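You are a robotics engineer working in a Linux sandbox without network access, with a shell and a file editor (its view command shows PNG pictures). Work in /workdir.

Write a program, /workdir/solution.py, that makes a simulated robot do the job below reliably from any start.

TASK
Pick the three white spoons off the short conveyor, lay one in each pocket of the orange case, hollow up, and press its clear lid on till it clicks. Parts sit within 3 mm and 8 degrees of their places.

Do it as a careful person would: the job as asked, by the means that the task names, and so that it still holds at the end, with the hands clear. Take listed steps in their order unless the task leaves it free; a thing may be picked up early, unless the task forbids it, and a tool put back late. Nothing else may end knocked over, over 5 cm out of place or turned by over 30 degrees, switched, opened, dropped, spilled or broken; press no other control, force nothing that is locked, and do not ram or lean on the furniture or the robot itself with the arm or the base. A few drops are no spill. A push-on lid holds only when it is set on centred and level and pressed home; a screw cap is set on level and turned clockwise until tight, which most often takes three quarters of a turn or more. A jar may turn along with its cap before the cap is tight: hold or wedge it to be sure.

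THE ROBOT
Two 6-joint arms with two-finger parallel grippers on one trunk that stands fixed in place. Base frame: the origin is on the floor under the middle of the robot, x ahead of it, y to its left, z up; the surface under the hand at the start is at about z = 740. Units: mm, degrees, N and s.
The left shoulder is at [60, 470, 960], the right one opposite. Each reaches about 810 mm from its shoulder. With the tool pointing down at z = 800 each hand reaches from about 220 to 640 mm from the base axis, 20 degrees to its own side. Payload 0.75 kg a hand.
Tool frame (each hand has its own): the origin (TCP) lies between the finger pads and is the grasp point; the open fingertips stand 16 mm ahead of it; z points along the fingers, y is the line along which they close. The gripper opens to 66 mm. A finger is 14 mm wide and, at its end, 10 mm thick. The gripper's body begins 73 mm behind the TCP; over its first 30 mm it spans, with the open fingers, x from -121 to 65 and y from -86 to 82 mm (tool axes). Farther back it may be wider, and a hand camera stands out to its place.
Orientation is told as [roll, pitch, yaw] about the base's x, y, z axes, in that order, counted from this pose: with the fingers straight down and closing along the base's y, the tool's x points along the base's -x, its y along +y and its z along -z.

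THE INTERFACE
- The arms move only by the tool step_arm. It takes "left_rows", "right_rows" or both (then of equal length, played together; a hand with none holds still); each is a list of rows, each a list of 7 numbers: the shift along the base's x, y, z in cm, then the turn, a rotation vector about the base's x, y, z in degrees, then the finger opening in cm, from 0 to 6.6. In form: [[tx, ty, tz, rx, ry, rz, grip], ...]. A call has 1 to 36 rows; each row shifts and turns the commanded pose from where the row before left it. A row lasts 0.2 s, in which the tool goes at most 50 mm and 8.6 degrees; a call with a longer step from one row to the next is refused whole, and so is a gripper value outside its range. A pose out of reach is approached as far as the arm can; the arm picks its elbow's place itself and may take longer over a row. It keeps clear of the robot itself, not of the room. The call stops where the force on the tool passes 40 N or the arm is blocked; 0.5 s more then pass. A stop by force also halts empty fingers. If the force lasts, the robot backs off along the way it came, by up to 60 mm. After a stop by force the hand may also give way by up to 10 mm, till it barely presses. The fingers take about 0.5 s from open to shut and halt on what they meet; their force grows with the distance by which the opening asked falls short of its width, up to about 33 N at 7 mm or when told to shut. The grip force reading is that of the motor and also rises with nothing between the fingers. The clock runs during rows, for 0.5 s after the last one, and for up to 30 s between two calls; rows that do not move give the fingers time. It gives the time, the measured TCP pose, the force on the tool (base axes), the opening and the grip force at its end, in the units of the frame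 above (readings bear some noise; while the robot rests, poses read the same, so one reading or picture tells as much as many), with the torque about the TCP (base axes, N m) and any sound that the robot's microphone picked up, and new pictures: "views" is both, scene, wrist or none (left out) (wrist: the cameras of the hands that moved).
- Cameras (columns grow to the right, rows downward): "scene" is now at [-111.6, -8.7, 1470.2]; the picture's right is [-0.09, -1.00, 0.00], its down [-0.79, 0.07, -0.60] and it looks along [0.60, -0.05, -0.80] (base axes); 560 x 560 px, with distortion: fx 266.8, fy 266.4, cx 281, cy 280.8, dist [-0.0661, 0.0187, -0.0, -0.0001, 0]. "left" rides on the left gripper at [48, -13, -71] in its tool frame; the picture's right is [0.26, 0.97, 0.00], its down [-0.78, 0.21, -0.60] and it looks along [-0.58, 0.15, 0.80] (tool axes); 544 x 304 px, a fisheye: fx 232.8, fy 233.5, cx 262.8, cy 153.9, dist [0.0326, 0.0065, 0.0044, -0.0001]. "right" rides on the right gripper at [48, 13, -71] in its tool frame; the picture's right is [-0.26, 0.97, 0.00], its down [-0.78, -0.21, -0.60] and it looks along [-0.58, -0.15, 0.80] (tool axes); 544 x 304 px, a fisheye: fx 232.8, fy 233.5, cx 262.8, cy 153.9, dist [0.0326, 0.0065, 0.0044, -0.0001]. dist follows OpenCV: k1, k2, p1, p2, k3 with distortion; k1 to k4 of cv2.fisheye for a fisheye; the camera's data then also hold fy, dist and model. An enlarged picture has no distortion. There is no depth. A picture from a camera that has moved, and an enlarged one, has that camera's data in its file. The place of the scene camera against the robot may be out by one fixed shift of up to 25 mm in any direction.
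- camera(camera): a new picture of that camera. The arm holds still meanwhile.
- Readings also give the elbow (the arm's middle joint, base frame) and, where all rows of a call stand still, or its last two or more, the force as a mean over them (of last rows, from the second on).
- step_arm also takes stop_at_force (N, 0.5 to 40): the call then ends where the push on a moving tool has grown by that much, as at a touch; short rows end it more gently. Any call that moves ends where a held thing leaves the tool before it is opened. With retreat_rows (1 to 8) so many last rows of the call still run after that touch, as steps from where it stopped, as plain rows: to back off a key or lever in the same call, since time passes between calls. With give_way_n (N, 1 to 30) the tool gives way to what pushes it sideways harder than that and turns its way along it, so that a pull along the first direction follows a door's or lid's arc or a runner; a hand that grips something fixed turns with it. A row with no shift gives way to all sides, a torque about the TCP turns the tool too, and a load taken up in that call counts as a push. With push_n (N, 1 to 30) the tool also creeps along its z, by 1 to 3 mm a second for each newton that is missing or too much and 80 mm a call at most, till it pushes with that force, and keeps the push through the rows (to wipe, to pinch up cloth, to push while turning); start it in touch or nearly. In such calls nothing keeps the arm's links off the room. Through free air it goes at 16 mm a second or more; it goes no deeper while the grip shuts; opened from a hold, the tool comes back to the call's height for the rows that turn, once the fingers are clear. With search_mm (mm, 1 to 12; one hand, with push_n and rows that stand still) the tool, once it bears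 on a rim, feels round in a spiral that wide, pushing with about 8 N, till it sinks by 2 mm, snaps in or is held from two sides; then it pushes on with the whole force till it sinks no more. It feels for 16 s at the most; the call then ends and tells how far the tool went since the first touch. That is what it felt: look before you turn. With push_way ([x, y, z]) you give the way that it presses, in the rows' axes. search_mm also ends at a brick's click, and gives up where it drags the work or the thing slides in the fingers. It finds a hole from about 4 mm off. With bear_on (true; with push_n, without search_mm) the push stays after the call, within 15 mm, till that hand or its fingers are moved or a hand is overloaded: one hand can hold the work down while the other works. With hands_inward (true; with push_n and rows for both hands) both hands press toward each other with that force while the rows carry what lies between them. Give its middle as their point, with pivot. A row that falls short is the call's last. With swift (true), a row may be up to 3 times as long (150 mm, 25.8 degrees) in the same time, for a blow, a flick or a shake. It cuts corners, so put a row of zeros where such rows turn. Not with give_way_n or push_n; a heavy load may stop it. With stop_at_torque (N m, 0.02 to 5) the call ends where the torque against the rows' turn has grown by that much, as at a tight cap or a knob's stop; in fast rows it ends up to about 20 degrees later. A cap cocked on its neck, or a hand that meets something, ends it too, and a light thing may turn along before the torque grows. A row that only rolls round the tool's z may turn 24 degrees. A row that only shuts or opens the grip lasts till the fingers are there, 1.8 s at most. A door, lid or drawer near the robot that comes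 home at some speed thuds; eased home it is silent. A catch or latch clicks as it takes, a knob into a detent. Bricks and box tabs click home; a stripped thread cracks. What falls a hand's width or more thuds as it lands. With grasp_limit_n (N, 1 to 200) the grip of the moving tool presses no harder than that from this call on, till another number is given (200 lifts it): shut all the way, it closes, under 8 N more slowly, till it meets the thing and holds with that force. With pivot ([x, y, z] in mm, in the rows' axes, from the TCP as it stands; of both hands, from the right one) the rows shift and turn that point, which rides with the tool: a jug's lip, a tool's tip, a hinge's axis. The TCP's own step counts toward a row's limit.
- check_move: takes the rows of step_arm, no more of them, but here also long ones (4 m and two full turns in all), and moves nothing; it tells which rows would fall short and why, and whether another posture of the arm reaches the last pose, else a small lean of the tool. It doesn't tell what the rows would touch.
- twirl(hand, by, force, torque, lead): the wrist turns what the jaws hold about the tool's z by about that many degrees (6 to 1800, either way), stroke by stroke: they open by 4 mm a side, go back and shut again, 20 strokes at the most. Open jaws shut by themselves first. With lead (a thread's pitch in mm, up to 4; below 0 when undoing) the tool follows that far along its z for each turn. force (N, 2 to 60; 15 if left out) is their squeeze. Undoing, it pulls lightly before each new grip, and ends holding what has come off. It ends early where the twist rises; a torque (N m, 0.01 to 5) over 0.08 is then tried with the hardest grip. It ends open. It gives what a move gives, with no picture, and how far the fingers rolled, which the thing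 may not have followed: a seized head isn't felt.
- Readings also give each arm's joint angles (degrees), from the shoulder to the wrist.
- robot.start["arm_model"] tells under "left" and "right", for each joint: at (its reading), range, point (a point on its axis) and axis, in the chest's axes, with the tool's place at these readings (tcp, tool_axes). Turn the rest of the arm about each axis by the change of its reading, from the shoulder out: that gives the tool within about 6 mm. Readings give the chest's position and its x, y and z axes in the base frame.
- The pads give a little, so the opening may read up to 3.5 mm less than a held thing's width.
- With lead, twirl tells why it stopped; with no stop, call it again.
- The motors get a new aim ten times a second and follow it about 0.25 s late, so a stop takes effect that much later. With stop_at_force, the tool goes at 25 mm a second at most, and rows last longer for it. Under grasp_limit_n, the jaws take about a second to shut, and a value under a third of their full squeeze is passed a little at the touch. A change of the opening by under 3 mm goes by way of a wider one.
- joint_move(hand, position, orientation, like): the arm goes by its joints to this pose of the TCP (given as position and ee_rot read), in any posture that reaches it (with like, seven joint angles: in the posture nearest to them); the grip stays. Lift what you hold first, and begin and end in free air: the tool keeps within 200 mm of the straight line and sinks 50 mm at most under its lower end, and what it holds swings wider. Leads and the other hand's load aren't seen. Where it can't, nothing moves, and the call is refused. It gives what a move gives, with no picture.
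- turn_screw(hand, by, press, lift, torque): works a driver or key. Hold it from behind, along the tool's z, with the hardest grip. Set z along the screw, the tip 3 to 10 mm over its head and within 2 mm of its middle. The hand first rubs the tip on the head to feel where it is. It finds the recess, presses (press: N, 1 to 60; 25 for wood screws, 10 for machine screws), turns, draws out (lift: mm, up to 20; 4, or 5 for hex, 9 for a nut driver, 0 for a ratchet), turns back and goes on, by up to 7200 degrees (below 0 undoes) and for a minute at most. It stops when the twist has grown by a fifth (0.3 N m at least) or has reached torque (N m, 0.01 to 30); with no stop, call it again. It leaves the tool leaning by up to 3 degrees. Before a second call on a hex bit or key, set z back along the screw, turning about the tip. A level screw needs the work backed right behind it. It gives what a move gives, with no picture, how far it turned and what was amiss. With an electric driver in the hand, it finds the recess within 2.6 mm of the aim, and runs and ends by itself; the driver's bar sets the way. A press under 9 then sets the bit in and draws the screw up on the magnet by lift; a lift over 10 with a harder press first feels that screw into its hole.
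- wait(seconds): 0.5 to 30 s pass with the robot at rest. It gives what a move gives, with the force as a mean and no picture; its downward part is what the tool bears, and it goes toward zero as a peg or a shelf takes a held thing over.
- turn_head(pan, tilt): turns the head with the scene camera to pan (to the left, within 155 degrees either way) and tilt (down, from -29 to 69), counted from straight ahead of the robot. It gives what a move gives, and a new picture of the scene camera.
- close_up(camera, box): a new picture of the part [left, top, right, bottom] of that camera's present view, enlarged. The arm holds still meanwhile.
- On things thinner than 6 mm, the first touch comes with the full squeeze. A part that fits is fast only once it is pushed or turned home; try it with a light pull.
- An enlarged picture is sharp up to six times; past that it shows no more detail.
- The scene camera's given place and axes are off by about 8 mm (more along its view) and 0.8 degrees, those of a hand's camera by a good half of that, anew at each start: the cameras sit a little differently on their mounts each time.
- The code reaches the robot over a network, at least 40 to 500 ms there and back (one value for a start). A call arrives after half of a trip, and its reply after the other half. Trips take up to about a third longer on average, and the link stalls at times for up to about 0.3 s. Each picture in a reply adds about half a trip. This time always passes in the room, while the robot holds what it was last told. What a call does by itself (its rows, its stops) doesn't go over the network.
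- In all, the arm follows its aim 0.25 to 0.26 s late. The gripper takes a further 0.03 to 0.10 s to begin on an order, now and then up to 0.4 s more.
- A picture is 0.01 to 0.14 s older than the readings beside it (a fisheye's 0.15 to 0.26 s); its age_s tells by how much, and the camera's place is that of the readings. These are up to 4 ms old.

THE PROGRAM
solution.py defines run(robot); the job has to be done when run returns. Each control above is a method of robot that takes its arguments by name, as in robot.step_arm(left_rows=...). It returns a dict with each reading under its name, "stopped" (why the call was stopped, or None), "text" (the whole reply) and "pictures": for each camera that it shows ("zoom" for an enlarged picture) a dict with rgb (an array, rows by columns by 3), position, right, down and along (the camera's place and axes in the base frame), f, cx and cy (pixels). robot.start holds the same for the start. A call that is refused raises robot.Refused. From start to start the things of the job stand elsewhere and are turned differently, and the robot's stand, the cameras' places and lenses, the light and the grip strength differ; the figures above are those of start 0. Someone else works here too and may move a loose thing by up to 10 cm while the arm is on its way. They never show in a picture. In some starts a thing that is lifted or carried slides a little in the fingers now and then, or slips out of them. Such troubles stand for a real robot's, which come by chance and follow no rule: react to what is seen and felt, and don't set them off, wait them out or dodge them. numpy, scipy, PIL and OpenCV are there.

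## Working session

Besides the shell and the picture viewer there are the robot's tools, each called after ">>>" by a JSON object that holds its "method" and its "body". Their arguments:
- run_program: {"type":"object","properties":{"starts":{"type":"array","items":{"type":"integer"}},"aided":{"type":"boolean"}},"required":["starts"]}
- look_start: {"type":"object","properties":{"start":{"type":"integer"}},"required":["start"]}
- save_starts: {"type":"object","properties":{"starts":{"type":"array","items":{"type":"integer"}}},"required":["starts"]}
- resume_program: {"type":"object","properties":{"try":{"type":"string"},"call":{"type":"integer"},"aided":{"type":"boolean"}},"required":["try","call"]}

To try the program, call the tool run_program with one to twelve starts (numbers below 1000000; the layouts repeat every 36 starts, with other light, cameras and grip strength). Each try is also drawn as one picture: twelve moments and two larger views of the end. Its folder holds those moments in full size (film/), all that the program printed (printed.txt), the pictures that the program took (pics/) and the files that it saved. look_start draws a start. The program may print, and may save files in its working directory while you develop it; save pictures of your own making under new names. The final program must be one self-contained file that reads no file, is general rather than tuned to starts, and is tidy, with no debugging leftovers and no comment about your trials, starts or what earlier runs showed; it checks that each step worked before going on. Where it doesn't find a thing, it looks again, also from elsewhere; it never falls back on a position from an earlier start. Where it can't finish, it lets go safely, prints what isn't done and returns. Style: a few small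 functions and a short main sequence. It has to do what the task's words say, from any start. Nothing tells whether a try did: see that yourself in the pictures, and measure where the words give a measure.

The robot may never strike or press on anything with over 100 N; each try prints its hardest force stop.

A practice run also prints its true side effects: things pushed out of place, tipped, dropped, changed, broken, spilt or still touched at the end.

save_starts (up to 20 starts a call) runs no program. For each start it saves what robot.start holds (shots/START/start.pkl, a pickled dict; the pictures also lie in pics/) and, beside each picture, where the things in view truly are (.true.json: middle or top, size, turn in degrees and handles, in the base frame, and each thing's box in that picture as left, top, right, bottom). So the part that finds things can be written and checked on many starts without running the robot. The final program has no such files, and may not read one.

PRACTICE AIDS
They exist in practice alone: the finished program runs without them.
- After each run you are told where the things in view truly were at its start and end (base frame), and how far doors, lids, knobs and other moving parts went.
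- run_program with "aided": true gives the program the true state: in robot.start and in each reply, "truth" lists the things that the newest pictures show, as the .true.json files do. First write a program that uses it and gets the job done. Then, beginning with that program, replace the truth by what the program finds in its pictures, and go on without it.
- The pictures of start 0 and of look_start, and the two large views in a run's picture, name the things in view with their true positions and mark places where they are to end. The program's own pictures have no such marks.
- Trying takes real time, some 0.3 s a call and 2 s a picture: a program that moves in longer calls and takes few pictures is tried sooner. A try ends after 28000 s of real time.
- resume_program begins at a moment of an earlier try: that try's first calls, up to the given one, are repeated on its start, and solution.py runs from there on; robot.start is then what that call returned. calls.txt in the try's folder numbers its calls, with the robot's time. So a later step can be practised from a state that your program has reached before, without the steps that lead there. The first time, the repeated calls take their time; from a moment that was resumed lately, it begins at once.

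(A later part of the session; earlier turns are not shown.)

>>> {"method": "run_program", "body": {"starts": [36,47,66,45,44,52], "aided": true}}

```text
start 36: the program ran to its end; ended at 442 s after 217 calls; force stops 0; side effects: none; picture: runs/023_start36/film.png
truly, at the start (base frame, mm): spoon case middle [417.0, 81.0, 750.0], turned 116.0 degrees; long spoon middle [556.0, 189.0, 814.0], turned -52.0 degrees; long spoon middle [550.0, -5.0, 814.0], turned 162.0 degrees; long spoon middle [525.0, -105.0, 814.0], turned -65.0 degrees; case lid middle [398.0, -163.0, 757.0], turned -105.0 degrees; long scorched spoon middle [550.0, -200.0, 814.0], turned -160.0 degrees; long scorched spoon middle [555.0, 95.0, 814.0], turned 38.0 degrees
truly, at the end (base frame, mm): spoon case middle [383.0, 69.0, 750.0], turned 104.0 degrees; long spoon middle [368.0, 128.0, 758.0], turned -165.0 degrees; long spoon middle [382.0, 70.0, 758.0], turned -166.0 degrees; long spoon middle [399.0, 10.0, 758.0], turned -165.0 degrees; case lid middle [383.0, 69.0, 771.0], turned -76.0 degrees; door lever middle [722.0, 661.0, 1021.0], turned to -0.0 degrees (shut 0.0, open 40.0); long scorched spoon middle [550.0, -200.0, 814.0], turned -160.0 degrees
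truly, parts that move: door lever turns from 0 (shut) to 40 (open) degrees: -0 at the start, -0 to -0 on the way, -0 at the end
 true [390.0, 66.0, 758.0] y-163.0 t0
      settle 169 5 [ 0.2  1.1 -0.7  0.2 -0.1 -0. ] [1.9, -3.3, -3.3]
    gripped 170 33.2 7.2
    173 held long spoon [ 1.1 -0.1  0.6  0.2 -2.4  0.7] 0.64 true [376.0, 60.0, 860.0] y-166.0 t4
    173 spoon case (392.8 70.3 739.6 y105.8 r0.0 p-0.0) d [-0.2 -0.7 -0.6  0.1] 0.85 true [392.0, 67.0, 750.0] y105.0 t0
    175 held long spoon [-0.1  0.1  0.3 -0.3 -0.7 -0.1] 0.75 true [390.0, 70.0, 785.0] y-165.0 t2
    175 spoon case (392.4 70.2 738.2 y105.8 r0.0 p-0.0) d [-0.4 -0.1 -1.4 -0. ] 0.84 true [392.0, 67.0, 750.0] y105.0 t0
      settle 178 3 [-0.1 -0.2  0.3 -0.  -0.2  0.1] [3.7, -7.7, -4.3]
      settle 180 2 [-0.6 -0.1 -0.  -0.1 -0.  -0.1] [-3.5, 3.6, 1.8]
    183 spoon case (392.5 70.2 738.7 y105.8 r0.0 p-0.0) d [ 0.1  0.1  0.4 -0. ] 0.82 true [392.0, 67.0, 750.0] y105.0 t0
    183 long spoon (390.2 70.6 753.0 y-164.6 r0.2 p-0.2) d [-2.3  0.4  0.4 -0.4] 0.78 true [390.0, 68.0, 758.0] y-165.0 t0
survey 187 385.6 case (392.9 70.9 740.2 y105.7 r0.0 p-0.0) lid (400.8 -156.4 740.0 y75.9 r-0.0 p-0.0) [] {0, 1, 2}
plan 187 lid right from (400.8 -156.4 740.0 y75.9 r-0.0 p-0.0) lean -30 roll 0 to 0
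    189 case lid (399.8 -158.7 740.5 y76.0 r0.2 p-0.1) d [-1.1 -2.3  0.5  0.1] 0.49 true [398.0, -163.0, 757.0] y-105.0 t0
    191 case lid (400.5 -157.8 738.4 y75.3 r0.8 p-0.7) d [ 0.7  0.9 -2.1 -0.7] 0.75 true [398.0, -163.0, 757.0] y-105.0 t0
      settle 194 3 [-0.1  0.3  0.3 -0.1  0.2 -0.1] [-0.8, 0.7, 1.8]
    gripped 197 15.2 31.0
    200 held case lid [-2.1 -0.3  1.1 -0.   0.   0. ] 0.47 true [412.0, 3.0, 878.0] y-74.0 t1
    200 spoon case (391.0 70.6 737.8 y105.9 r0.0 p-0.0) d [-1.9 -0.3 -2.4  0.1] 0.61 true [392.0, 67.0, 750.0] y105.0 t0
    202 held case lid [-0.1 -0.   0.1 -0.   0.   0. ] 0.47 true [392.0, 62.0, 832.0] y-74.0 t0
    202 spoon case (392.4 70.4 738.3 y105.7 r0.0 p-0.0) d [ 1.4 -0.2  0.5 -0.1] 0.63 true [392.0, 67.0, 750.0] y105.0 t0
      settle 204 2 [ 0.4  0.7 -0.2 -0.1  0.1 -0.2] [-10.4, -9.9, 1.2]
      settle 206 2 [ 0.7  0.7  1.4  0.4 -0.2 -0.1] [-1.1, -0.3, 2.4]
    hooked 209 [-1. -1.] [-5.7  3.5  0.1  0.1 -0.   0.1] [10.1, 9.2, -1.8] true [389.0, 66.0, 750.0] y106.0 t0 lid [ 0.  0. 22.] 0.0 t0
  # 210 427.7  snap
    pressed 211 True [4.9, 5.1, 4.8] true [391.0, 75.0, 750.0] y104.0 t0 lid [ 0.  0. 21.] 0.0 t0
survey 217 441.1 case (384.0 73.2 739.9 y104.8 r0.0 p-0.0) lid (384.4 73.3 755.0 y103.9 r-0.0 p0.0) [] {0, 1, 2}
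Done: the three white spoons are in the case and its lid has clicked on.

start 47: the program ran to its end; ended at 482 s after 255 calls; force stops 0; side effects: none; picture: runs/023_start47/film.png
truly, at the start (base frame, mm): spoon case middle [342.0, 88.0, 750.0], turned -84.0 degrees; long spoon middle [472.0, 222.0, 814.0], turned -85.0 degrees; long spoon middle [454.0, 10.0, 814.0], turned 108.0 degrees; long spoon middle [484.0, -104.0, 814.0], turned -85.0 degrees; case lid middle [375.0, -136.0, 757.0], turned -112.0 degrees; long scorched spoon middle [500.0, -200.0, 814.0], turned -160.0 degrees; long scorched spoon middle [505.0, 95.0, 814.0], turned 38.0 degrees
truly, at the end (base frame, mm): spoon case middle [309.0, 109.0, 750.0], turned -83.0 degrees; long spoon middle [311.0, 107.0, 758.0], turned 6.0 degrees; long spoon middle [319.0, 47.0, 758.0], turned 7.0 degrees; long spoon middle [304.0, 168.0, 758.0], turned 6.0 degrees; case lid middle [309.0, 109.0, 771.0], turned -83.0 degrees; door lever middle [672.0, 661.0, 1021.0], turned to -0.0 degrees (shut 0.0, open 40.0); long scorched spoon middle [500.0, -200.0, 814.0], turned -160.0 degrees
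truly, parts that move: door lever turns from 0 (shut) to 40 (open) degrees: -0 at the start, -0 to -0 on the way, -0 at the end
3.7 r0.0 p0.0) d [-1.8  1.9 -2.3  0.1] 0.45 true [341.0, 87.0, 750.0] y-84.0 t0
    202 held case lid [-0.1 -0.1  0.3  0.   0.  -0. ] 0.91 true [339.0, 88.0, 830.0] y-84.0 t1
    202 spoon case (346.9 89.5 737.8 y-83.7 r0.0 p0.0) d [ 0.9 -0.9  0.2 -0. ] 0.57 true [341.0, 87.0, 750.0] y-84.0 t0
      settle 205 3 [ 0.7  0.7  0.9 -0.1  0.4 -0.2] [-7.3, -12.2, 1.1]
      settle 208 3 [-0.3  0.3  1.2  0.   0.1  0.1] [-4.5, -7.4, 3.1]
    hooked 211 [1. 1.] [-3.4  8.2  7.5  1.  -0.2 -0.6] [8.8, 7.3, 5.4] true [331.0, 97.0, 750.0] y-84.0 t0 lid [ 5.  1. 24.] 0.0 t4
    214 held case lid [-1.4  0.   3.5  0.   0.  -0. ] 0.78 true [347.0, 55.0, 878.0] y-84.0 t2
    214 FAILED confirm spoon case expected (346.9 89.5 737.8 y-83.7 r0.0 p0.0) last (345.2 88.3 737.9 y-84.4 r0.0 p0.0) 0.04 true [320.0, 95.0, 750.0] y-83.0 t0
Starting the step again: a thing does not look as expected
      settle 218 2 [ 3.1  3.7 11.2  0.7 -0.7 -0.1] [2.5, 0.8, -0.2]
survey 224 428.1 case (327.0 96.0 739.8 y-82.4 r-0.0 p0.0) lid (337.0 -126.5 740.0 y67.9 r-0.0 p-0.0) [] {0, 1, 2}
plan 224 lid right from (337.0 -126.5 740.0 y67.9 r-0.0 p-0.0) lean 20 roll 0 to 1
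    226 case lid (332.6 -128.2 740.6 y67.4 r-0.3 p-0.0) d [-4.4 -1.7  0.7 -0.6] 0.85 true [329.0, -130.0, 757.0] y-113.0 t0
    228 case lid (333.6 -128.5 740.0 y67.3 r-0.4 p0.1) d [ 1.  -0.3 -0.6 -0.1] 0.90 true [329.0, -130.0, 757.0] y-113.0 t0
      settle 232 4 [-0.5  0.2  0.4 -0.1  0.1 -0. ] [0.4, 0.0, 2.4]
    gripped 233 15.0 32.6
    236 held case lid [-4.  -0.1  4.1  0.   0.  -0. ] 0.90 true [329.0, 53.0, 872.0] y-83.0 t1
    236 spoon case (324.6 97.9 737.4 y-82.3 r-0.0 p0.0) d [-2.4  1.9 -2.5  0.1] 0.52 true [320.0, 95.0, 750.0] y-83.0 t0
    238 held case lid [-0.1 -0.   0.2  0.   0.  -0. ] 0.91 true [318.0, 95.0, 831.0] y-82.0 t1
    238 spoon case (326.1 97.4 737.3 y-82.3 r-0.0 p0.0) d [ 1.4 -0.5 -0.  -0. ] 0.60 true [320.0, 95.0, 750.0] y-83.0 t0
      settle 241 3 [-0.8  0.2 -1.  -0.1  0.3  0.1] [-7.6, -11.9, 0.3]
      settle 244 3 [ 1.8  0.3  0.4  0.1 -0.3 -0.1] [6.1, 12.1, 0.5]
    hooked 247 [1. 1.] [-4.9  5.9  1.5  0.5 -0.1 -0.1] [8.2, 11.2, -0.4] true [316.0, 103.0, 750.0] y-83.0 t0 lid [-1.  0. 23.] 0.0 t0
  # 248 468.5  snap
    pressed 249 True [1.7, 2.0, 4.6] true [315.0, 113.0, 750.0] y-83.0 t0 lid [ 0.  0. 21.] 0.0 t0
survey 255 482.2 case (315.2 110.2 739.7 y-82.7 r-0.5 p-0.0) lid (315.3 109.9 755.0 y98.5 r-0.0 p-0.0) [] {0, 1, 2}
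Done: the three white spoons are in the case and its lid has clicked on.

start 66: the program ran to its end; ended at 347 s after 143 calls; force stops 0; side effects: none; picture: runs/023_start66/film.png
truly, at the start (base frame, mm): spoon case middle [389.0, 62.0, 750.0], turned 98.0 degrees; long spoon middle [600.0, 211.0, 814.0], turned 122.0 degrees; long spoon middle [525.0, 1.0, 814.0], turned 121.0 degrees; long spoon middle [518.0, -104.0, 814.0], turned 134.0 degrees; case lid middle [391.0, -218.0, 757.0], turned 74.0 degrees; long scorched spoon middle [550.0, -200.0, 814.0], turned -160.0 degrees; long scorched spoon middle [555.0, 95.0, 814.0], turned 38.0 degrees
truly, at the end (base frame, mm): spoon case middle [388.0, 61.0, 750.0], turned 98.0 degrees; long spoon middle [600.0, 211.0, 814.0], turned 122.0 degrees; long spoon middle [512.0, -1.0, 815.0], turned 113.0 degrees; long spoon middle [537.0, -8.0, 816.0], turned 113.0 degrees; case lid middle [391.0, -218.0, 757.0], turned 74.0 degrees; long scorched spoon middle [550.0, -200.0, 814.0], turned -160.0 degrees; door lever middle [722.0, 661.0, 1021.0], turned to -0.0 degrees (shut 0.0, open 40.0)
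truly, parts that move: door lever turns from 0 (shut) to 40 (open) degrees: -0 at the start, -0 to -0 on the way, -0 at the end
 -0.5  0.1] 0.93 true [388.0, 62.0, 750.0] y98.0 t0
    81 held long spoon [ 0.   0.  -0.  -0.1  0.3 -0.3] 0.92 true [387.0, 62.0, 785.0] y-171.0 t1
    81 spoon case (389.3 63.3 738.8 y98.3 r-0.1 p0.0) d [ 0.8  0.8 -0.7  0.1] 0.96 true [388.0, 62.0, 750.0] y98.0 t0
      settle 83 2 [ 0.3  0.1 -1.  -0.   0.  -0.2] [-3.6, 3.9, 1.9]
      settle 84 1 [-0.  -0.1  1.6 -0.1  0.  -0.3] [-1.7, 4.1, 3.7]
    87 spoon case (389.0 62.7 739.5 y98.2 r-0.1 p0.0) d [-0.3 -0.6  0.7 -0.1] 0.82 true [388.0, 62.0, 750.0] y98.0 t0
    87 long spoon (391.2 60.9 753.6 y-173.0 r0.1 p-0.5) d [ 2.2 -1.8  0.1 -1.2] 0.72 true [390.0, 60.0, 760.0] y-172.0 t8
Starting the step again: the spoon has not gone down into its pocket
survey 92 198.7 case (387.9 63.1 740.0 y98.3 r-0.1 p0.0) lid (390.4 -212.2 739.9 y76.8 r-0.0 p-0.0) [(521, 4, 810)] set()
plan 92 spoon left from (520.9 3.6 810.0 y121.1 r-0.0 p0.0) lean -20 roll 0 to 1
    94 long spoon (526.5 4.2 810.2 y120.5 r-0.1 p0.5) d [ 5.6  0.6  0.3 -0.6] 0.80 true [525.0, 1.0, 814.0] y121.0 t0
    96 long spoon (526.9 4.1 810.3 y120.5 r-0.2 p0.7) d [ 0.4 -0.1  0.  -0.1] 0.80 true [525.0, 1.0, 814.0] y121.0 t0
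      settle 98 2 [-0.2 -0.7 -0.  -0.2 -0.2 -0.1] [-0.1, -1.3, 3.8]
    gripped 99 32.9 7.4
    102 held long spoon [-0.8  0.  -1.6 -0.6  0.5 -0.4] 0.73 true [356.0, 55.0, 873.0] y-171.0 t3
    102 spoon case (387.6 65.6 739.3 y98.3 r-0.1 p0.0) d [-0.3  2.5 -0.7 -0.1] 0.81 true [388.0, 62.0, 750.0] y98.0 t0
    104 held long spoon [-0.1  0.1 -0.   0.3 -0.1  0.1] 0.82 true [384.0, 63.0, 785.0] y-172.0 t2
    104 spoon case (389.0 65.8 738.4 y98.3 r-0.1 p0.0) d [ 1.4  0.3 -0.9  0.1] 0.67 true [388.0, 62.0, 750.0] y98.0 t0
      settle 107 3 [ 0.7 -0.6 -0.5 -0.1  0.1 -0.1] [4.4, -7.8, -3.5]
  # 110 234.0 stopped in row 2 (left hand): the held thing left the tool; the commanded pose is now the  
Starting the step again: stopped in row 2 (left hand): the held thing left the tool; the commanded pose is now the measured one
      settle 116 3 [-1.5 -1.  10.9  0.1 -0.1 -0.3] [-7.4, 6.3, -0.2]
survey 121 255.7 case (388.1 62.7 740.1 y98.3 r-0.2 p0.1) lid (390.4 -212.3 739.9 y76.9 r-0.0 p-0.0) [] set()
Starting the step again: the case, the lid or a white spoon is not to be seen
survey 133 302.3 case (388.2 62.7 740.1 y98.3 r-0.2 p0.1) lid (390.3 -212.4 739.9 y76.7 r-0.0 p-0.0) [] set()
Starting the step again: the case, the lid or a white spoon is not to be seen
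Not done: 0 of 3 spoons are in their pockets, and the lid is not pressed on.

start 45: the program ran to its end; ended at 411 s after 171 calls; force stops 0; side effects: none; picture: runs/023_start45/film.png
truly, at the start (base frame, mm): spoon case middle [352.0, 345.0, 750.0], turned -104.0 degrees; long spoon middle [469.0, 338.0, 814.0], turned -130.0 degrees; long spoon middle [502.0, 96.0, 814.0], turned 163.0 degrees; long spoon middle [484.0, -12.0, 814.0], turned 92.0 degrees; case lid middle [313.0, 2.0, 757.0], turned -90.0 degrees; long scorched spoon middle [505.0, 195.0, 814.0], turned 38.0 degrees
truly, at the end (base frame, mm): spoon case middle [339.0, 348.0, 750.0], turned -98.0 degrees; long spoon middle [419.0, 324.0, 744.0], turned -130.0 degrees; long spoon middle [331.0, 290.0, 758.0], turned -8.0 degrees; long spoon middle [484.0, -12.0, 814.0], turned 92.0 degrees; case lid middle [313.0, 2.0, 757.0], turned -90.0 degrees; long scorched spoon middle [505.0, 195.0, 814.0], turned 38.0 degrees; door lever middle [672.0, 761.0, 1021.0], turned to -0.0 degrees (shut 0.0, open 40.0)
truly, parts that move: door lever turns from 0 (shut) to 40 (open) degrees: -0 at the start, -0 to -0 on the way, -0 at the end
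 d [-0.2 -0.   0.3 -0. ] 0.79 true [339.0, 348.0, 750.0] y-98.0 t0
    144 long spoon (329.2 285.4 753.4 y-9.7 r-0.1 p-0.2) d [ 0.8  1.   0.3 -0. ] 0.92 true [331.0, 290.0, 758.0] y-8.0 t0
survey 148 312.1 case (337.3 341.6 740.1 y-99.6 r0.1 p0.0) lid (304.3 1.5 740.0 y89.8 r-0.0 p-0.0) [(469, -16, 810), (414, 317, 740)] {2}
plan 148 spoon left from (413.8 317.0 740.0 y-130.6 r-0.0 p0.0) lean 10 roll 0 to 1
    150 FAILED spot long spoon expected (413.8 317.0 740.0 y-130.6 r-0.0 p0.0) last (432.7 322.2 739.9 y-110.5 r0.0 p-0.0) 0.11 true [419.0, 324.0, 744.0] y-130.0 t0
Starting the step again: a thing is no longer where it was
survey 153 332.0 case (337.3 341.6 740.1 y-99.6 r0.1 p0.0) lid (304.2 1.5 740.0 y89.8 r-0.0 p-0.0) [(469, -16, 810), (414, 317, 740)] {2}
plan 153 spoon left from (413.8 317.0 740.0 y-130.6 r-0.0 p0.0) lean 10 roll 0 to 1
    155 FAILED spot long spoon expected (413.8 317.0 740.0 y-130.6 r-0.0 p0.0) last (424.1 320.3 740.1 y-148.9 r0.0 p-0.0) 0.16 true [419.0, 324.0, 744.0] y-130.0 t0
Starting the step again: a thing is no longer where it was
survey 158 351.6 case (337.3 341.6 740.1 y-99.6 r0.1 p0.0) lid (304.3 1.5 740.0 y89.7 r-0.0 p-0.0) [(469, -16, 810), (414, 317, 740)] {2}
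plan 158 spoon left from (413.8 317.0 740.0 y-130.6 r-0.0 p0.0) lean 10 roll 0 to 1
    160 FAILED spot long spoon expected (413.8 317.0 740.0 y-130.6 r-0.0 p0.0) last (434.1 322.8 740.0 y-110.8 r0.0 p0.0) 0.17 true [419.0, 324.0, 744.0] y-130.0 t0
Starting the step again: a thing is no longer where it was
survey 163 371.4 case (337.3 341.6 740.1 y-99.6 r0.1 p0.0) lid (304.3 1.5 740.0 y89.4 r-0.0 p-0.0) [(469, -16, 810), (414, 317, 740)] {2}
plan 163 spoon left from (413.8 317.0 740.0 y-130.6 r-0.0 p0.0) lean 10 roll 0 to 1
    165 FAILED spot long spoon expected (413.8 317.0 740.0 y-130.6 r-0.0 p0.0) last (433.8 323.4 739.9 y-110.4 r-0.0 p-0.0) 0.10 true [419.0, 324.0, 744.0] y-130.0 t0
Starting the step again: a thing is no longer where it was
survey 168 391.2 case (337.3 341.6 740.1 y-99.6 r0.1 p0.0) lid (304.3 1.5 740.0 y90.0 r-0.0 p0.0) [(469, -16, 810), (414, 317, 740)] {2}
plan 168 spoon left from (413.8 317.0 740.0 y-130.6 r-0.0 p0.0) lean 10 roll 0 to 1
    170 FAILED spot long spoon expected (413.8 317.0 740.0 y-130.6 r-0.0 p0.0) last (434.0 323.7 739.9 y-110.6 r0.0 p-0.0) 0.11 true [419.0, 324.0, 744.0] y-130.0 t0
Starting the step again: a thing is no longer where it was
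Not done: 1 of 3 spoons are in their pockets, and the lid is not pressed on.

start 44: the program ran to its end; ended at 498 s after 216 calls; force stops 0; side effects: none; picture: runs/023_start44/film.png
truly, at the start (base frame, mm): spoon case middle [392.0, 93.0, 750.0], turned 82.0 degrees; long spoon middle [524.0, 260.0, 814.0], turned 132.0 degrees; long spoon middle [494.0, 42.0, 814.0], turned -117.0 degrees; long spoon middle [510.0, -61.0, 814.0], turned -73.0 degrees; case lid middle [349.0, -132.0, 757.0], turned 104.0 degrees; long scorched spoon middle [500.0, -150.0, 814.0], turned -160.0 degrees; long scorched spoon middle [505.0, 145.0, 814.0], turned 38.0 degrees
truly, at the end (base frame, mm): spoon case middle [366.0, 97.0, 750.0], turned 93.0 degrees; long spoon middle [365.0, 156.0, 760.0], turned -177.0 degrees; long spoon middle [369.0, 97.0, 760.0], turned -177.0 degrees; long spoon middle [367.0, 36.0, 758.0], turned -178.0 degrees; case lid middle [349.0, -132.0, 757.0], turned 104.0 degrees; door lever middle [672.0, 711.0, 1021.0], turned to -0.0 degrees (shut 0.0, open 40.0); long scorched spoon middle [500.0, -150.0, 814.0], turned -160.0 degrees; long scorched spoon middle [505.0, 145.0, 814.0], turned 38.0 degrees
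truly, parts that move: door lever turns from 0 (shut) to 40 (open) degrees: -0 at the start, -0 to -0 on the way, -0 at the end
2.9 7.1
    159 held long spoon [ 1.  -0.6 -1.2  1.5  1.9  3.5] 0.82 true [313.0, 89.0, 875.0] y178.0 t1
    159 spoon case (368.4 94.3 739.5 y91.9 r-0.1 p0.1) d [-2.6  0.2 -0.7 -0.4] 0.76 true [366.0, 97.0, 750.0] y93.0 t0
    161 held long spoon [ 0.1 -0.1 -0.4 -0.1 -0.   0.5] 0.82 true [363.0, 100.0, 781.0] y-178.0 t2
    161 FAILED confirm spoon case expected (368.4 94.3 739.5 y91.9 r-0.1 p0.1) last (369.8 95.3 738.2 y92.0 r-0.1 p0.1) 0.40 true [366.0, 97.0, 750.0] y93.0 t0
Starting the step again: a thing does not look as expected
      settle 165 1 [-0.5 -0.9 -0.  -0.3 -0.  -0.3] [1.5, -2.3, 3.2]
survey 171 362.6 case (371.0 94.2 740.2 y92.4 r-0.0 p0.1) lid (353.6 -133.6 740.0 y105.3 r-0.0 p-0.0) [(490, -35, 810)] {0, 2}
plan 171 spoon left from (489.6 -35.3 810.0 y157.8 r-0.0 p-0.0) lean -30 roll 0 to 0
    173 long spoon (487.8 -35.5 810.7 y155.9 r-0.1 p0.3) d [-1.8 -0.2  0.7 -1.9] 0.81 true [485.0, -33.0, 814.0] y157.0 t0
    175 long spoon (488.7 -35.5 810.7 y155.9 r-0.2 p0.5) d [ 0.9  0.  -0.   0. ] 0.81 true [485.0, -33.0, 814.0] y157.0 t0
      settle 179 4 [-0.2 -1.1  0.7 -0.3  0.1  0.1] [1.3, -2.5, -1.1]
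    gripped 180 32.8 8.0
    183 held long spoon [ 3.4  0.5  0.  -4.3  1.2 -4.8] 0.83 true [313.0, 93.0, 870.0] y-170.0 t3
    183 spoon case (368.6 94.2 739.5 y92.0 r-0.1 p0.1) d [-2.4 -0.  -0.6 -0.4] 0.74 true [366.0, 97.0, 750.0] y93.0 t0
    185 held long spoon [-0.   0.1 -0.3 -0.2 -0.3 -0.5] 0.85 true [366.0, 97.0, 784.0] y-176.0 t2
    185 spoon case (369.5 95.1 738.4 y91.9 r-0.1 p0.1) d [ 0.9  0.9 -1.1 -0.1] 0.51 true [366.0, 97.0, 750.0] y93.0 t0
      settle 186 1 [-0.3 -0.3  0.4 -0.  -0.   0.1] [-1.2, 0.9, 2.6]
      settle 187 1 [-0.3 -0.2  1.3  0.1 -0.1  0.1] [-2.7, 3.2, 5.3]
    190 spoon case (369.2 95.0 738.5 y91.8 r-0.1 p0.1) d [-0.3 -0.1  0.1 -0.1] 0.67 true [366.0, 97.0, 750.0] y93.0 t0
    190 long spoon (367.2 94.9 757.8 y-178.0 r0.0 p-1.3) d [-2.  -0.1  5.3  0.2] 0.54 true [369.0, 97.0, 760.0] y-177.0 t8
Starting the step again: the spoon has not gone down into its pocket
survey 194 403.3 case (371.0 94.2 740.1 y92.4 r-0.0 p0.1) lid (353.7 -133.7 740.0 y105.2 r-0.0 p-0.0) [] {0, 2}
Starting the step again: the case, the lid or a white spoon is not to be seen
survey 206 450.2 case (371.0 94.1 740.1 y92.3 r-0.0 p0.0) lid (353.7 -133.7 740.0 y105.3 r-0.0 p-0.0) [] {0, 2}
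Starting the step again: the case, the lid or a white spoon is not to be seen
Not done: 2 of 3 spoons are in their pockets, and the lid is not pressed on.

start 52: the program ran to its end; ended at 282 s after 117 calls; force stops 0; side effects: none; picture: runs/023_start52/film.png
truly, at the start (base frame, mm): spoon case middle [352.0, 81.0, 750.0], turned -91.0 degrees; long spoon middle [503.0, 139.0, 814.0], turned -26.0 degrees; long spoon middle [512.0, -65.0, 814.0], turned -53.0 degrees; long spoon middle [522.0, -170.0, 814.0], turned 38.0 degrees; case lid middle [357.0, -156.0, 757.0], turned -112.0 degrees; long scorched spoon middle [505.0, 45.0, 814.0], turned 38.0 degrees; long scorched spoon middle [500.0, -250.0, 814.0], turned -160.0 degrees
truly, at the end (base frame, mm): spoon case middle [352.0, 81.0, 750.0], turned -91.0 degrees; long spoon middle [353.0, 140.0, 758.0], turned 0.0 degrees; long spoon middle [521.0, -57.0, 814.0], turned -51.0 degrees; long spoon middle [352.0, 21.0, 758.0], turned 0.0 degrees; case lid middle [357.0, -156.0, 757.0], turned -112.0 degrees; long scorched spoon middle [500.0, -250.0, 814.0], turned -160.0 degrees; door lever middle [672.0, 611.0, 1021.0], turned to -0.0 degrees (shut 0.0, open 40.0)
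truly, parts that move: door lever turns from 0 (shut) to 40 (open) degrees: -0 at the start, -0 to -0 on the way, -0 at the end
.1 -10.2   0.7  -1.2] 0.82 true [522.0, -170.0, 814.0] y38.0 t0
    73 long spoon (521.8 -176.0 810.5 y37.7 r-0.5 p-0.4) d [ 0.  -0.2 -0.2  0.1] 0.73 true [522.0, -170.0, 814.0] y38.0 t0
      settle 76 3 [-0.9  0.3 -1.   0.   0.1  0.1] [-4.7, -3.1, 1.1]
    gripped 77 32.9 8.3
    80 held long spoon [-0.6 -0.  -0.7  1.  -0.5  0.9] 0.83 true [336.0, 23.0, 860.0] y-2.0 t3
    80 spoon case (355.0 78.8 739.5 y-90.8 r0.0 p0.0) d [-1.2 -3.  -0.4  0.2] 0.90 true [352.0, 81.0, 750.0] y-91.0 t0
    82 held long spoon [-0.   0.  -0.1  0.  -0.2  0.1] 0.91 true [353.0, 20.0, 787.0] y-1.0 t1
    82 spoon case (355.3 78.6 739.1 y-90.7 r0.0 p0.0) d [ 0.4 -0.2 -0.5  0.1] 0.78 true [352.0, 81.0, 750.0] y-91.0 t0
      settle 89 7 [ 0.   0.4  1.   0.1 -0.  -0.4] [-0.1, 1.6, -2.5]
      settle 91 2 [ 0.2  0.5 -0.2  0.2 -0.1  0.1] [-0.7, -1.2, 2.3]
    94 spoon case (355.9 78.7 739.7 y-90.8 r0.0 p0.0) d [ 0.5  0.   0.6 -0.1] 0.76 true [352.0, 81.0, 750.0] y-91.0 t0
    94 long spoon (355.1 18.5 754.4 y-0.7 r-0.1 p-0.3) d [ 0.1 -0.2  0.7  0.1] 0.87 true [352.0, 21.0, 758.0] y0.0 t0
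survey 98 227.2 case (356.2 81.8 740.0 y-90.9 r0.0 p0.0) lid (359.3 -153.0 740.0 y68.7 r-0.0 p-0.0) [(511, -63, 810)] {0, 2}
plan 98 spoon right from (510.6 -62.6 810.0 y-53.8 r-0.0 p-0.0) lean 10 roll -8 to 0
    100 long spoon (515.0 -68.5 810.6 y-53.0 r0.5 p0.2) d [ 4.5 -5.8  0.7  0.8] 0.76 true [512.0, -65.0, 814.0] y-53.0 t0
    102 long spoon (515.2 -68.7 810.8 y-53.1 r0.7 p0.5) d [ 0.2 -0.2  0.1 -0.1] 0.79 true [512.0, -65.0, 814.0] y-53.0 t0
      settle 105 3 [-0.9 -0.9  3.1 -0.  -0.1  0.2] [10.7, 10.7, 0.9]
Starting the step again: the fingers missed the spoon
survey 111 261.3 case (356.2 81.8 740.0 y-90.9 r0.0 p0.0) lid (359.3 -153.0 740.0 y68.7 r-0.0 p-0.0) [(519, -55, 810)] {0, 2}
Starting the step again: no hand reaches the spoon and its place
survey 113 261.3 case (356.2 81.8 740.0 y-90.9 r0.0 p-0.0) lid (359.3 -153.0 740.0 y68.7 r-0.0 p-0.0) [(519, -55, 810)] {0, 2}
Starting the step again: no hand reaches the spoon and its place
survey 115 261.3 case (356.2 81.8 740.0 y-90.9 r0.0 p-0.0) lid (359.3 -153.0 740.0 y68.6 r-0.0 p-0.0) [(519, -55, 810)] {0, 2}
Starting the step again: no hand reaches the spoon and its place
survey 117 261.3 case (356.2 81.8 740.0 y-90.9 r0.0 p0.0) lid (359.3 -153.0 740.0 y68.6 r-0.0 p-0.0) [(519, -55, 810)] {0, 2}
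Starting the step again: no hand reaches the spoon and its place
Not done: 2 of 3 spoons are in their pockets, and the lid is not pressed on.
```

```bash
cd /workdir/dev; export OMP_NUM_THREADS=1; (for s in 66 45 44; do python3 rp.py 023_start$s; done) & (for s in 52 36 47; do python3 rp.py 023_start$s; done); wait; cat ../runs/023_start66/printed.txt | cut -c1-200
```

```text
calibrated 35 [array([ 0.9,  0. , -0. , -2.9,  0. , -1.6]), array([-0.3, -0.1,  0.1,  0.4,  0.1,  1.8])] [array([0.8, 0.5, 0.4, 0.2, 0. , 0.1]), array([-3.4,  1.9,  5.1, -0.4, -0. ,  0. ])]
survey 37 92.8 case (388.7 63.6 740.1 y98.3 r-0.1 p0.0) lid (390.4 -212.3 739.9 y76.8 r-0.0 p-0.0) [(521, 4, 810), (514, -100, 810)] set()
plan 37 spoon right from (513.8 -99.6 810.0 y134.1 r-0.0 p-0.0) lean 10 roll 0 to 0
    39 long spoon (517.7 -102.2 809.2 y134.3 r-0.3 p-0.0) d [ 3.9 -2.7 -0.8  0.3] 0.77 true [518.0, -104.0, 814.0] y134.0 t0
    41 long spoon (518.2 -102.4 809.3 y134.2 r-0.5 p-0.2) d [ 0.5 -0.2  0.2 -0.1] 0.84 true [518.0, -104.0, 814.0] y134.0 t0
      settle 45 4 [-1.   0.7 -0.3 -0.2  0.3  0. ] [-10.7, -9.4, 1.4]
    gripped 46 32.6 8.3
    49 held long spoon [ 2.6  0.1  0.4 -0.1 -0.2  1.4] 0.73 true [383.0, 0.0, 854.0] y-173.0 t1
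    49 spoon case (387.9 64.4 739.7 y98.4 r-0.1 p0.0) d [-0.8  0.8 -0.4  0.1] 0.86 true [389.0, 62.0, 750.0] y98.0 t0
    51 held long spoon [ 0.2 -0.  -0.2  0.4  0.5  0.3] 0.77 true [396.0, 5.0, 790.0] y-171.0 t2
    51 spoon case (387.8 64.6 739.0 y98.4 r-0.1 p0.0) d [-0.   0.1 -0.6 -0. ] 0.90 true [389.0, 62.0, 750.0] y98.0 t0
      settle 56 5 [-0.   0.4  0.3 -0.1  0.   0.1] [2.0, 3.2, -2.2]
      settle 58 2 [-0.5 -0.1 -0.3  0.1 -0.2 -0. ] [-3.2, -4.2, 1.7]
    61 spoon case (387.1 63.7 739.2 y98.1 r-0.1 p0.0) d [-0.7 -0.8  0.1 -0.3] 0.75 true [388.0, 61.0, 750.0] y98.0 t0
    61 long spoon (394.8 6.7 754.0 y-173.2 r-0.0 p-0.3) d [-0.7  2.3  0.9 -1.3] 0.81 true [396.0, 4.0, 758.0] y-173.0 t0
Starting the step again: the spoon has not gone down into its pocket
survey 66 149.2 case (387.8 62.9 740.1 y98.1 r-0.1 p0.0) lid (390.4 -212.2 739.9 y76.7 r-0.0 p-0.0) [(521, 4, 810), (395, 7, 754)] set()
plan 66 spoon left from (395.2 6.9 754.0 y-173.0 r0.0 p0.0) lean 10 roll 0 to 1
    69 long spoon (396.2 5.6 753.5 y-173.2 r0.0 p-0.0) d [ 1.  -1.3 -0.5 -0.3] 0.80 true [396.0, 4.0, 758.0] y-173.0 t0
    71 long spoon (396.6 5.9 753.4 y-173.1 r0.2 p-0.1) d [ 0.3  0.3 -0.1  0.1] 0.92 true [396.0, 4.0, 758.0] y-173.0 t0
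      settle 75 4 [ 0.8  0.4 -1.   0.3  0.   0.2] [-0.5, -0.5, -2.2]
    gripped 76 32.9 9.0
    79 held long spoon [-1.3 -0.2 -0.9  0.2 -1.1 -2.3] 0.76 true [369.0, 54.0, 866.0] y-170.0 t0
    79 spoon case (388.5 62.5 739.5 y98.2 r-0.1 p0.0) d [ 0.7 -0.3 -0.5  0.1] 0.93 true [388.0, 62.0, 750.0] y98.0 t0
    81 held long spoon [ 0.   0.  -0.  -0.1  0.3 -0.3] 0.92 true [387.0, 62.0, 785.0] y-171.0 t1
    81 spoon case (389.3 63.3 738.8 y98.3 r-0.1 p0.0) d [ 0.8  0.8 -0.7  0.1] 0.96 true [388.0, 62.0, 750.0] y98.0 t0
      settle 83 2 [ 0.3  0.1 -1.  -0.   0.  -0.2] [-3.6, 3.9, 1.9]
      settle 84 1 [-0.  -0.1  1.6 -0.1  0.  -0.3] [-1.7, 4.1, 3.7]
    87 spoon case (389.0 62.7 739.5 y98.2 r-0.1 p0.0) d [-0.3 -0.6  0.7 -0.1] 0.82 true [388.0, 62.0, 750.0] y98.0 t0
    87 long spoon (391.2 60.9 753.6 y-173.0 r0.1 p-0.5) d [ 2.2 -1.8  0.1 -1.2] 0.72 true [390.0, 60.0, 760.0] y-172.0 t8
Starting the step again: the spoon has not gone down into its pocket
survey 92 198.7 case (387.9 63.1 740.0 y98.3 r-0.1 p0.0) lid (390.4 -212.2 739.9 y76.8 r-0.0 p-0.0) [(521, 4, 810)] set()
plan 92 spoon left from (520.9 3.6 810.0 y121.1 r-0.0 p0.0) lean -20 roll 0 to 1
    94 long spoon (526.5 4.2 810.2 y120.5 r-0.1 p0.5) d [ 5.6  0.6  0.3 -0.6] 0.80 true [525.0, 1.0, 814.0] y121.0 t0
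    96 long spoon (526.9 4.1 810.3 y120.5 r-0.2 p0.7) d [ 0.4 -0.1  0.  -0.1] 0.80 true [525.0, 1.0, 814.0] y121.0 t0
      settle 98 2 [-0.2 -0.7 -0.  -0.2 -0.2 -0.1] [-0.1, -1.3, 3.8]
    gripped 99 32.9 7.4
    102 held long spoon [-0.8  0.  -1.6 -0.6  0.5 -0.4] 0.73 true [356.0, 55.0, 873.0] y-171.0 t3
    102 spoon case (387.6 65.6 739.3 y98.3 r-0.1 p0.0) d [-0.3  2.5 -0.7 -0.1] 0.81 true [388.0, 62.0, 750.0] y98.0 t0
    104 held long spoon [-0.1  0.1 -0.   0.3 -0.1  0.1] 0.82 true [384.0, 63.0, 785.0] y-172.0 t2
    104 spoon case (389.0 65.8 738.4 y98.3 r-0.1 p0.0) d [ 1.4  0.3 -0.9  0.1] 0.67 true [388.0, 62.0, 750.0] y98.0 t0
      settle 107 3 [ 0.7 -0.6 -0.5 -0.1  0.1 -0.1] [4.4, -7.8, -3.5]
  # 110 234.0 stopped in row 2 (left hand): the held thing left the tool; the commanded pose is now the  
Starting the step again: stopped in row 2 (left hand): the held thing left the tool; the commanded pose is now the measured one
      settle 116 3 [-1.5 -1.  10.9  0.1 -0.1 -0.3] [-7.4, 6.3, -0.2]
survey 121 255.7 case (388.1 62.7 740.1 y98.3 r-0.2 p0.1) lid (390.4 -212.3 739.9 y76.9 r-0.0 p-0.0) [] set()
Starting the step again: the case, the lid or a white spoon is not to be seen
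survey 133 302.3 case (388.2 62.7 740.1 y98.3 r-0.2 p0.1) lid (390.3 -212.4 739.9 y76.7 r-0.0 p-0.0) [] set()
Starting the step again: the case, the lid or a white spoon is not to be seen
Not done: 0 of 3 spoons are in their pockets, and the lid is not pressed on.
```

```bash
cd /workdir/dev && cat ../runs/023_start44/printed.txt | cut -c1-200
```

```text
calibrated 36 [array([-0.4, -0.1, -0.1,  1.6, -1.2,  3.4]), array([-0.7, -0.1, -0. , -0.5,  1. ,  1.6])] [array([ 2.5,  0.6, -4. ,  0.1, -0. , -0.2]), array([ 1.6,  5.1, -0.9, -0.1, -0. ,  0.2])]
survey 38 89.2 case (396.8 89.0 740.1 y81.3 r0.1 p0.0) lid (353.6 -133.7 740.0 y105.2 r-0.0 p-0.0) [(499, 38, 810), (515, -64, 810), (532, 259, 810)] set()
plan 38 spoon left from (401.3 118.7 754.1 y171.3 r-0.0 p0.1) lean -10 roll 0 to 0
    40 spoon case (395.6 90.7 739.1 y81.2 r0.1 p0.0) d [-1.1  1.6 -0.9 -0.2] 0.73 true [392.0, 93.0, 750.0] y82.0 t0
      settle 43 2 [ 0.7 -0.2  0.4 -0.1 -0.2  0. ] [-2.3, 2.9, 2.4]
survey 49 119.6 case (371.0 93.9 740.2 y92.3 r-0.1 p0.1) lid (353.6 -133.6 740.0 y105.2 r-0.0 p-0.0) [(499, 38, 810), (515, -64, 810), (532, 259, 810)] set()
plan 49 spoon left from (532.5 258.7 810.0 y132.6 r-0.0 p0.0) lean 10 roll 0 to 2
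    51 long spoon (530.0 256.4 810.2 y131.3 r0.2 p-0.3) d [-2.5 -2.3  0.3 -1.3] 0.75 true [524.0, 260.0, 814.0] y132.0 t0
    53 long spoon (529.8 256.5 810.5 y131.4 r0.3 p-0.6) d [-0.2  0.   0.3  0.1] 0.92 true [524.0, 260.0, 814.0] y132.0 t0
      settle 56 3 [-0.1  0.3 -0.4  0.1  0.3  0. ] [-7.5, 3.6, 1.2]
    gripped 57 32.8 7.9
    61 held long spoon [-3.4  0.1  0.3  0.5  0.   0.3] 0.79 true [349.0, 155.0, 865.0] y-177.0 t3
    61 spoon case (371.5 93.7 740.1 y91.7 r-0.1 p0.1) d [ 0.5 -0.2 -0.1 -0.6] 0.78 true [366.0, 97.0, 750.0] y93.0 t0
    63 held long spoon [-0.  -0.1  0.   0.2  0.1  0. ] 0.92 true [363.0, 158.0, 785.0] y-178.0 t1
    63 spoon case (370.6 94.3 739.2 y91.9 r-0.1 p0.1) d [-0.9  0.5 -0.9  0.2] 0.78 true [366.0, 97.0, 750.0] y93.0 t0
      settle 66 3 [-0.2  0.4 -0.8  0.1  0.1  0. ] [1.0, -1.2, -2.7]
      settle 68 2 [-0.5 -0.1 -0.8 -0.   0.3  0.2] [-1.6, 1.3, 2.7]
    71 spoon case (370.6 94.3 739.7 y91.9 r-0.1 p0.1) d [ 0.   0.   0.5 -0. ] 0.74 true [366.0, 97.0, 750.0] y93.0 t0
    71 long spoon (370.6 153.0 753.5 y-179.3 r0.0 p-0.4) d [ 1.9 -1.2 -0.3 -1.2] 0.75 true [365.0, 156.0, 760.0] y-177.0 t8
survey 76 173.6 case (371.0 94.1 740.2 y92.4 r-0.0 p0.1) lid (353.7 -133.7 740.0 y105.1 r-0.0 p0.0) [(499, 38, 810), (514, -64, 810)] {2}
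plan 76 spoon right from (514.5 -64.0 810.0 y-73.0 r0.0 p-0.0) lean 20 roll 0 to 0
    78 long spoon (512.4 -68.1 809.3 y-72.9 r-0.1 p-0.1) d [-2.1 -4.2 -0.7  0.1] 0.72 true [510.0, -61.0, 814.0] y-73.0 t0
    80 long spoon (512.4 -68.2 809.4 y-72.9 r-0.3 p-0.2) d [ 0.  -0.1  0.1  0. ] 0.76 true [510.0, -61.0, 814.0] y-73.0 t0
      settle 82 2 [ 0.8  0.1 -0.2  0.1  0.1 -0.3] [9.8, 7.6, -0.7]
    gripped 83 32.8 7.4
    87 held long spoon [-2.3 -0.3  1.2  0.3  1.2 -4.3] 0.58 true [335.0, 35.0, 862.0] y-174.0 t15
    87 spoon case (370.0 95.1 740.6 y92.5 r-0.0 p0.1) d [-1.   1.   0.4  0.1] 0.89 true [366.0, 97.0, 750.0] y93.0 t0
    89 held long spoon [ 0.3 -0.1  0.4 -0.5 -2.8 -0.7] 0.69 true [372.0, 35.0, 790.0] y-177.0 t10
    89 spoon case (369.6 94.9 739.3 y92.5 r-0.0 p0.1) d [-0.4 -0.2 -1.3  0. ] 0.75 true [366.0, 97.0, 750.0] y93.0 t0
      settle 94 5 [ 0.1  0.8  1.6 -0.1 -0.1 -0. ] [-1.5, -2.4, -2.3]
      settle 97 3 [-0.2 -1.5 -1.8 -0.4  0.  -0. ] [-5.3, -10.2, 1.9]
    100 spoon case (369.7 95.4 739.4 y92.5 r-0.0 p0.1) d [ 0.1  0.5  0.  -0. ] 0.75 true [366.0, 97.0, 750.0] y93.0 t0
    100 long spoon (370.8 33.8 754.0 y-177.5 r-0.3 p-0.1) d [-1.5 -1.6  0.7  0. ] 0.74 true [367.0, 36.0, 758.0] y-178.0 t0
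survey 104 224.5 case (371.0 94.2 740.2 y92.4 r-0.0 p0.1) lid (353.6 -133.7 740.0 y105.4 r-0.0 p-0.0) [(499, 38, 810)] {0, 2}
plan 104 spoon right from (498.8 38.1 810.0 y-118.6 r0.0 p0.0) lean 30 roll 0 to (490.6 -35.0 810.0 y165.0 r0.0 p0.0)
    106 long spoon (497.1 36.1 810.5 y-117.1 r-0.2 p0.1) d [-1.6 -2.   0.5  1.5] 0.74 true [494.0, 42.0, 814.0] y-117.0 t0
    108 long spoon (497.1 36.1 809.4 y-117.0 r-0.2 p-0.0) d [-0.   0.1 -1.   0.1] 0.70 true [494.0, 42.0, 814.0] y-117.0 t0
      settle 111 3 [ 0.8  0.5  0.1  0.4 -0.5 -0. ] [10.9, 12.0, -1.1]
    gripped 112 32.8 9.3
      settle 118 2 [-0.6 -0.6 -0.1  0.1  0.   0. ] [-3.6, -4.7, 2.1]
survey 124 273.6 case (371.0 94.2 740.2 y92.4 r-0.0 p0.1) lid (353.6 -133.6 740.0 y105.4 r-0.0 p-0.0) [(491, -34, 810)] {0, 2}
plan 124 spoon left from (490.7 -33.9 810.0 y161.6 r-0.0 p-0.0) lean -30 roll 0 to 0
    126 long spoon (488.9 -33.9 810.5 y160.0 r-0.1 p0.3) d [-1.8  0.   0.5 -1.6] 0.81 true [486.0, -31.0, 814.0] y161.0 t0
    128 long spoon (489.6 -34.0 810.3 y160.1 r-0.2 p0.6) d [ 0.7 -0.1 -0.2  0.1] 0.79 true [486.0, -31.0, 814.0] y161.0 t0
      settle 130 2 [ 0.2 -0.1  0.3 -0.2 -0.2  0. ] [0.8, -1.4, 2.9]
    gripped 131 32.9 7.0
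    134 held long spoon [-1.5 -0.1 -1.7 -0.5  0.5 -0.2] 0.85 true [316.0, 90.0, 875.0] y-177.0 t3
    134 spoon case (368.5 94.1 739.9 y92.0 r-0.1 p0.1) d [-2.5 -0.1 -0.3 -0.4] 0.74 true [366.0, 97.0, 750.0] y93.0 t0
    136 held long spoon [-0.1 -0.  -0.2  0.  -0.2  0.1] 0.77 true [364.0, 101.0, 781.0] y-177.0 t1
    136 FAILED confirm spoon case expected (368.5 94.1 739.9 y92.0 r-0.1 p0.1) last (369.8 95.2 738.0 y92.0 r-0.1 p0.1) 0.34 true [366.0, 97.0, 750.0] y93.0 t0
Starting the step again: a thing does not look as expected
      settle 140 1 [-0.2 -0.2  1.1 -0.5 -0.3 -0.1] [0.2, -2.1, 2.0]
survey 146 315.6 case (371.0 94.2 740.2 y92.4 r-0.1 p0.1) lid (353.7 -133.7 740.0 y105.3 r-0.0 p-0.0) [(491, -34, 810)] {0, 2}
plan 146 spoon left from (490.8 -33.9 810.0 y162.1 r-0.0 p-0.0) lean -30 roll 0 to 0
    148 long spoon (489.0 -34.2 810.5 y160.2 r-0.1 p0.4) d [-1.7 -0.3  0.5 -1.8] 0.81 true [487.0, -31.0, 814.0] y161.0 t0
    150 long spoon (490.0 -34.1 810.8 y160.4 r-0.2 p0.6) d [0.9 0.1 0.3 0.1] 0.81 true [487.0, -31.0, 814.0] y161.0 t0
      settle 155 5 [ 0.3 -1.  -0.8 -0.3 -0.1 -0.1] [3.7, -6.4, -2.9]
    gripped 156 32.9 7.1
    159 held long spoon [ 1.  -0.6 -1.2  1.5  1.9  3.5] 0.82 true [313.0, 89.0, 875.0] y178.0 t1
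    159 spoon case (368.4 94.3 739.5 y91.9 r-0.1 p0.1) d [-2.6  0.2 -0.7 -0.4] 0.76 true [366.0, 97.0, 750.0] y93.0 t0
    161 held long spoon [ 0.1 -0.1 -0.4 -0.1 -0.   0.5] 0.82 true [363.0, 100.0, 781.0] y-178.0 t2
    161 FAILED confirm spoon case expected (368.4 94.3 739.5 y91.9 r-0.1 p0.1) last (369.8 95.3 738.2 y92.0 r-0.1 p0.1) 0.40 true [366.0, 97.0, 750.0] y93.0 t0
Starting the step again: a thing does not look as expected
      settle 165 1 [-0.5 -0.9 -0.  -0.3 -0.  -0.3] [1.5, -2.3, 3.2]
survey 171 362.6 case (371.0 94.2 740.2 y92.4 r-0.0 p0.1) lid (353.6 -133.6 740.0 y105.3 r-0.0 p-0.0) [(490, -35, 810)] {0, 2}
plan 171 spoon left from (489.6 -35.3 810.0 y157.8 r-0.0 p-0.0) lean -30 roll 0 to 0
    173 long spoon (487.8 -35.5 810.7 y155.9 r-0.1 p0.3) d [-1.8 -0.2  0.7 -1.9] 0.81 true [485.0, -33.0, 814.0] y157.0 t0
    175 long spoon (488.7 -35.5 810.7 y155.9 r-0.2 p0.5) d [ 0.9  0.  -0.   0. ] 0.81 true [485.0, -33.0, 814.0] y157.0 t0
      settle 179 4 [-0.2 -1.1  0.7 -0.3  0.1  0.1] [1.3, -2.5, -1.1]
    gripped 180 32.8 8.0
    183 held long spoon [ 3.4  0.5  0.  -4.3  1.2 -4.8] 0.83 true [313.0, 93.0, 870.0] y-170.0 t3
    183 spoon case (368.6 94.2 739.5 y92.0 r-0.1 p0.1) d [-2.4 -0.  -0.6 -0.4] 0.74 true [366.0, 97.0, 750.0] y93.0 t0
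    185 held long spoon [-0.   0.1 -0.3 -0.2 -0.3 -0.5] 0.85 true [366.0, 97.0, 784.0] y-176.0 t2
    185 spoon case (369.5 95.1 738.4 y91.9 r-0.1 p0.1) d [ 0.9  0.9 -1.1 -0.1] 0.51 true [366.0, 97.0, 750.0] y93.0 t0
      settle 186 1 [-0.3 -0.3  0.4 -0.  -0.   0.1] [-1.2, 0.9, 2.6]
      settle 187 1 [-0.3 -0.2  1.3  0.1 -0.1  0.1] [-2.7, 3.2, 5.3]
    190 spoon case (369.2 95.0 738.5 y91.8 r-0.1 p0.1) d [-0.3 -0.1  0.1 -0.1] 0.67 true [366.0, 97.0, 750.0] y93.0 t0
    190 long spoon (367.2 94.9 757.8 y-178.0 r0.0 p-1.3) d [-2.  -0.1  5.3  0.2] 0.54 true [369.0, 97.0, 760.0] y-177.0 t8
Starting the step again: the spoon has not gone down into its pocket
survey 194 403.3 case (371.0 94.2 740.1 y92.4 r-0.0 p0.1) lid (353.7 -133.7 740.0 y105.2 r-0.0 p-0.0) [] {0, 2}
Starting the step again: the case, the lid or a white spoon is not to be seen
survey 206 450.2 case (371.0 94.1 740.1 y92.3 r-0.0 p0.0) lid (353.7 -133.7 740.0 y105.3 r-0.0 p-0.0) [] {0, 2}
Starting the step again: the case, the lid or a white spoon is not to be seen
Not done: 2 of 3 spoons are in their pockets, and the lid is not pressed on.
```

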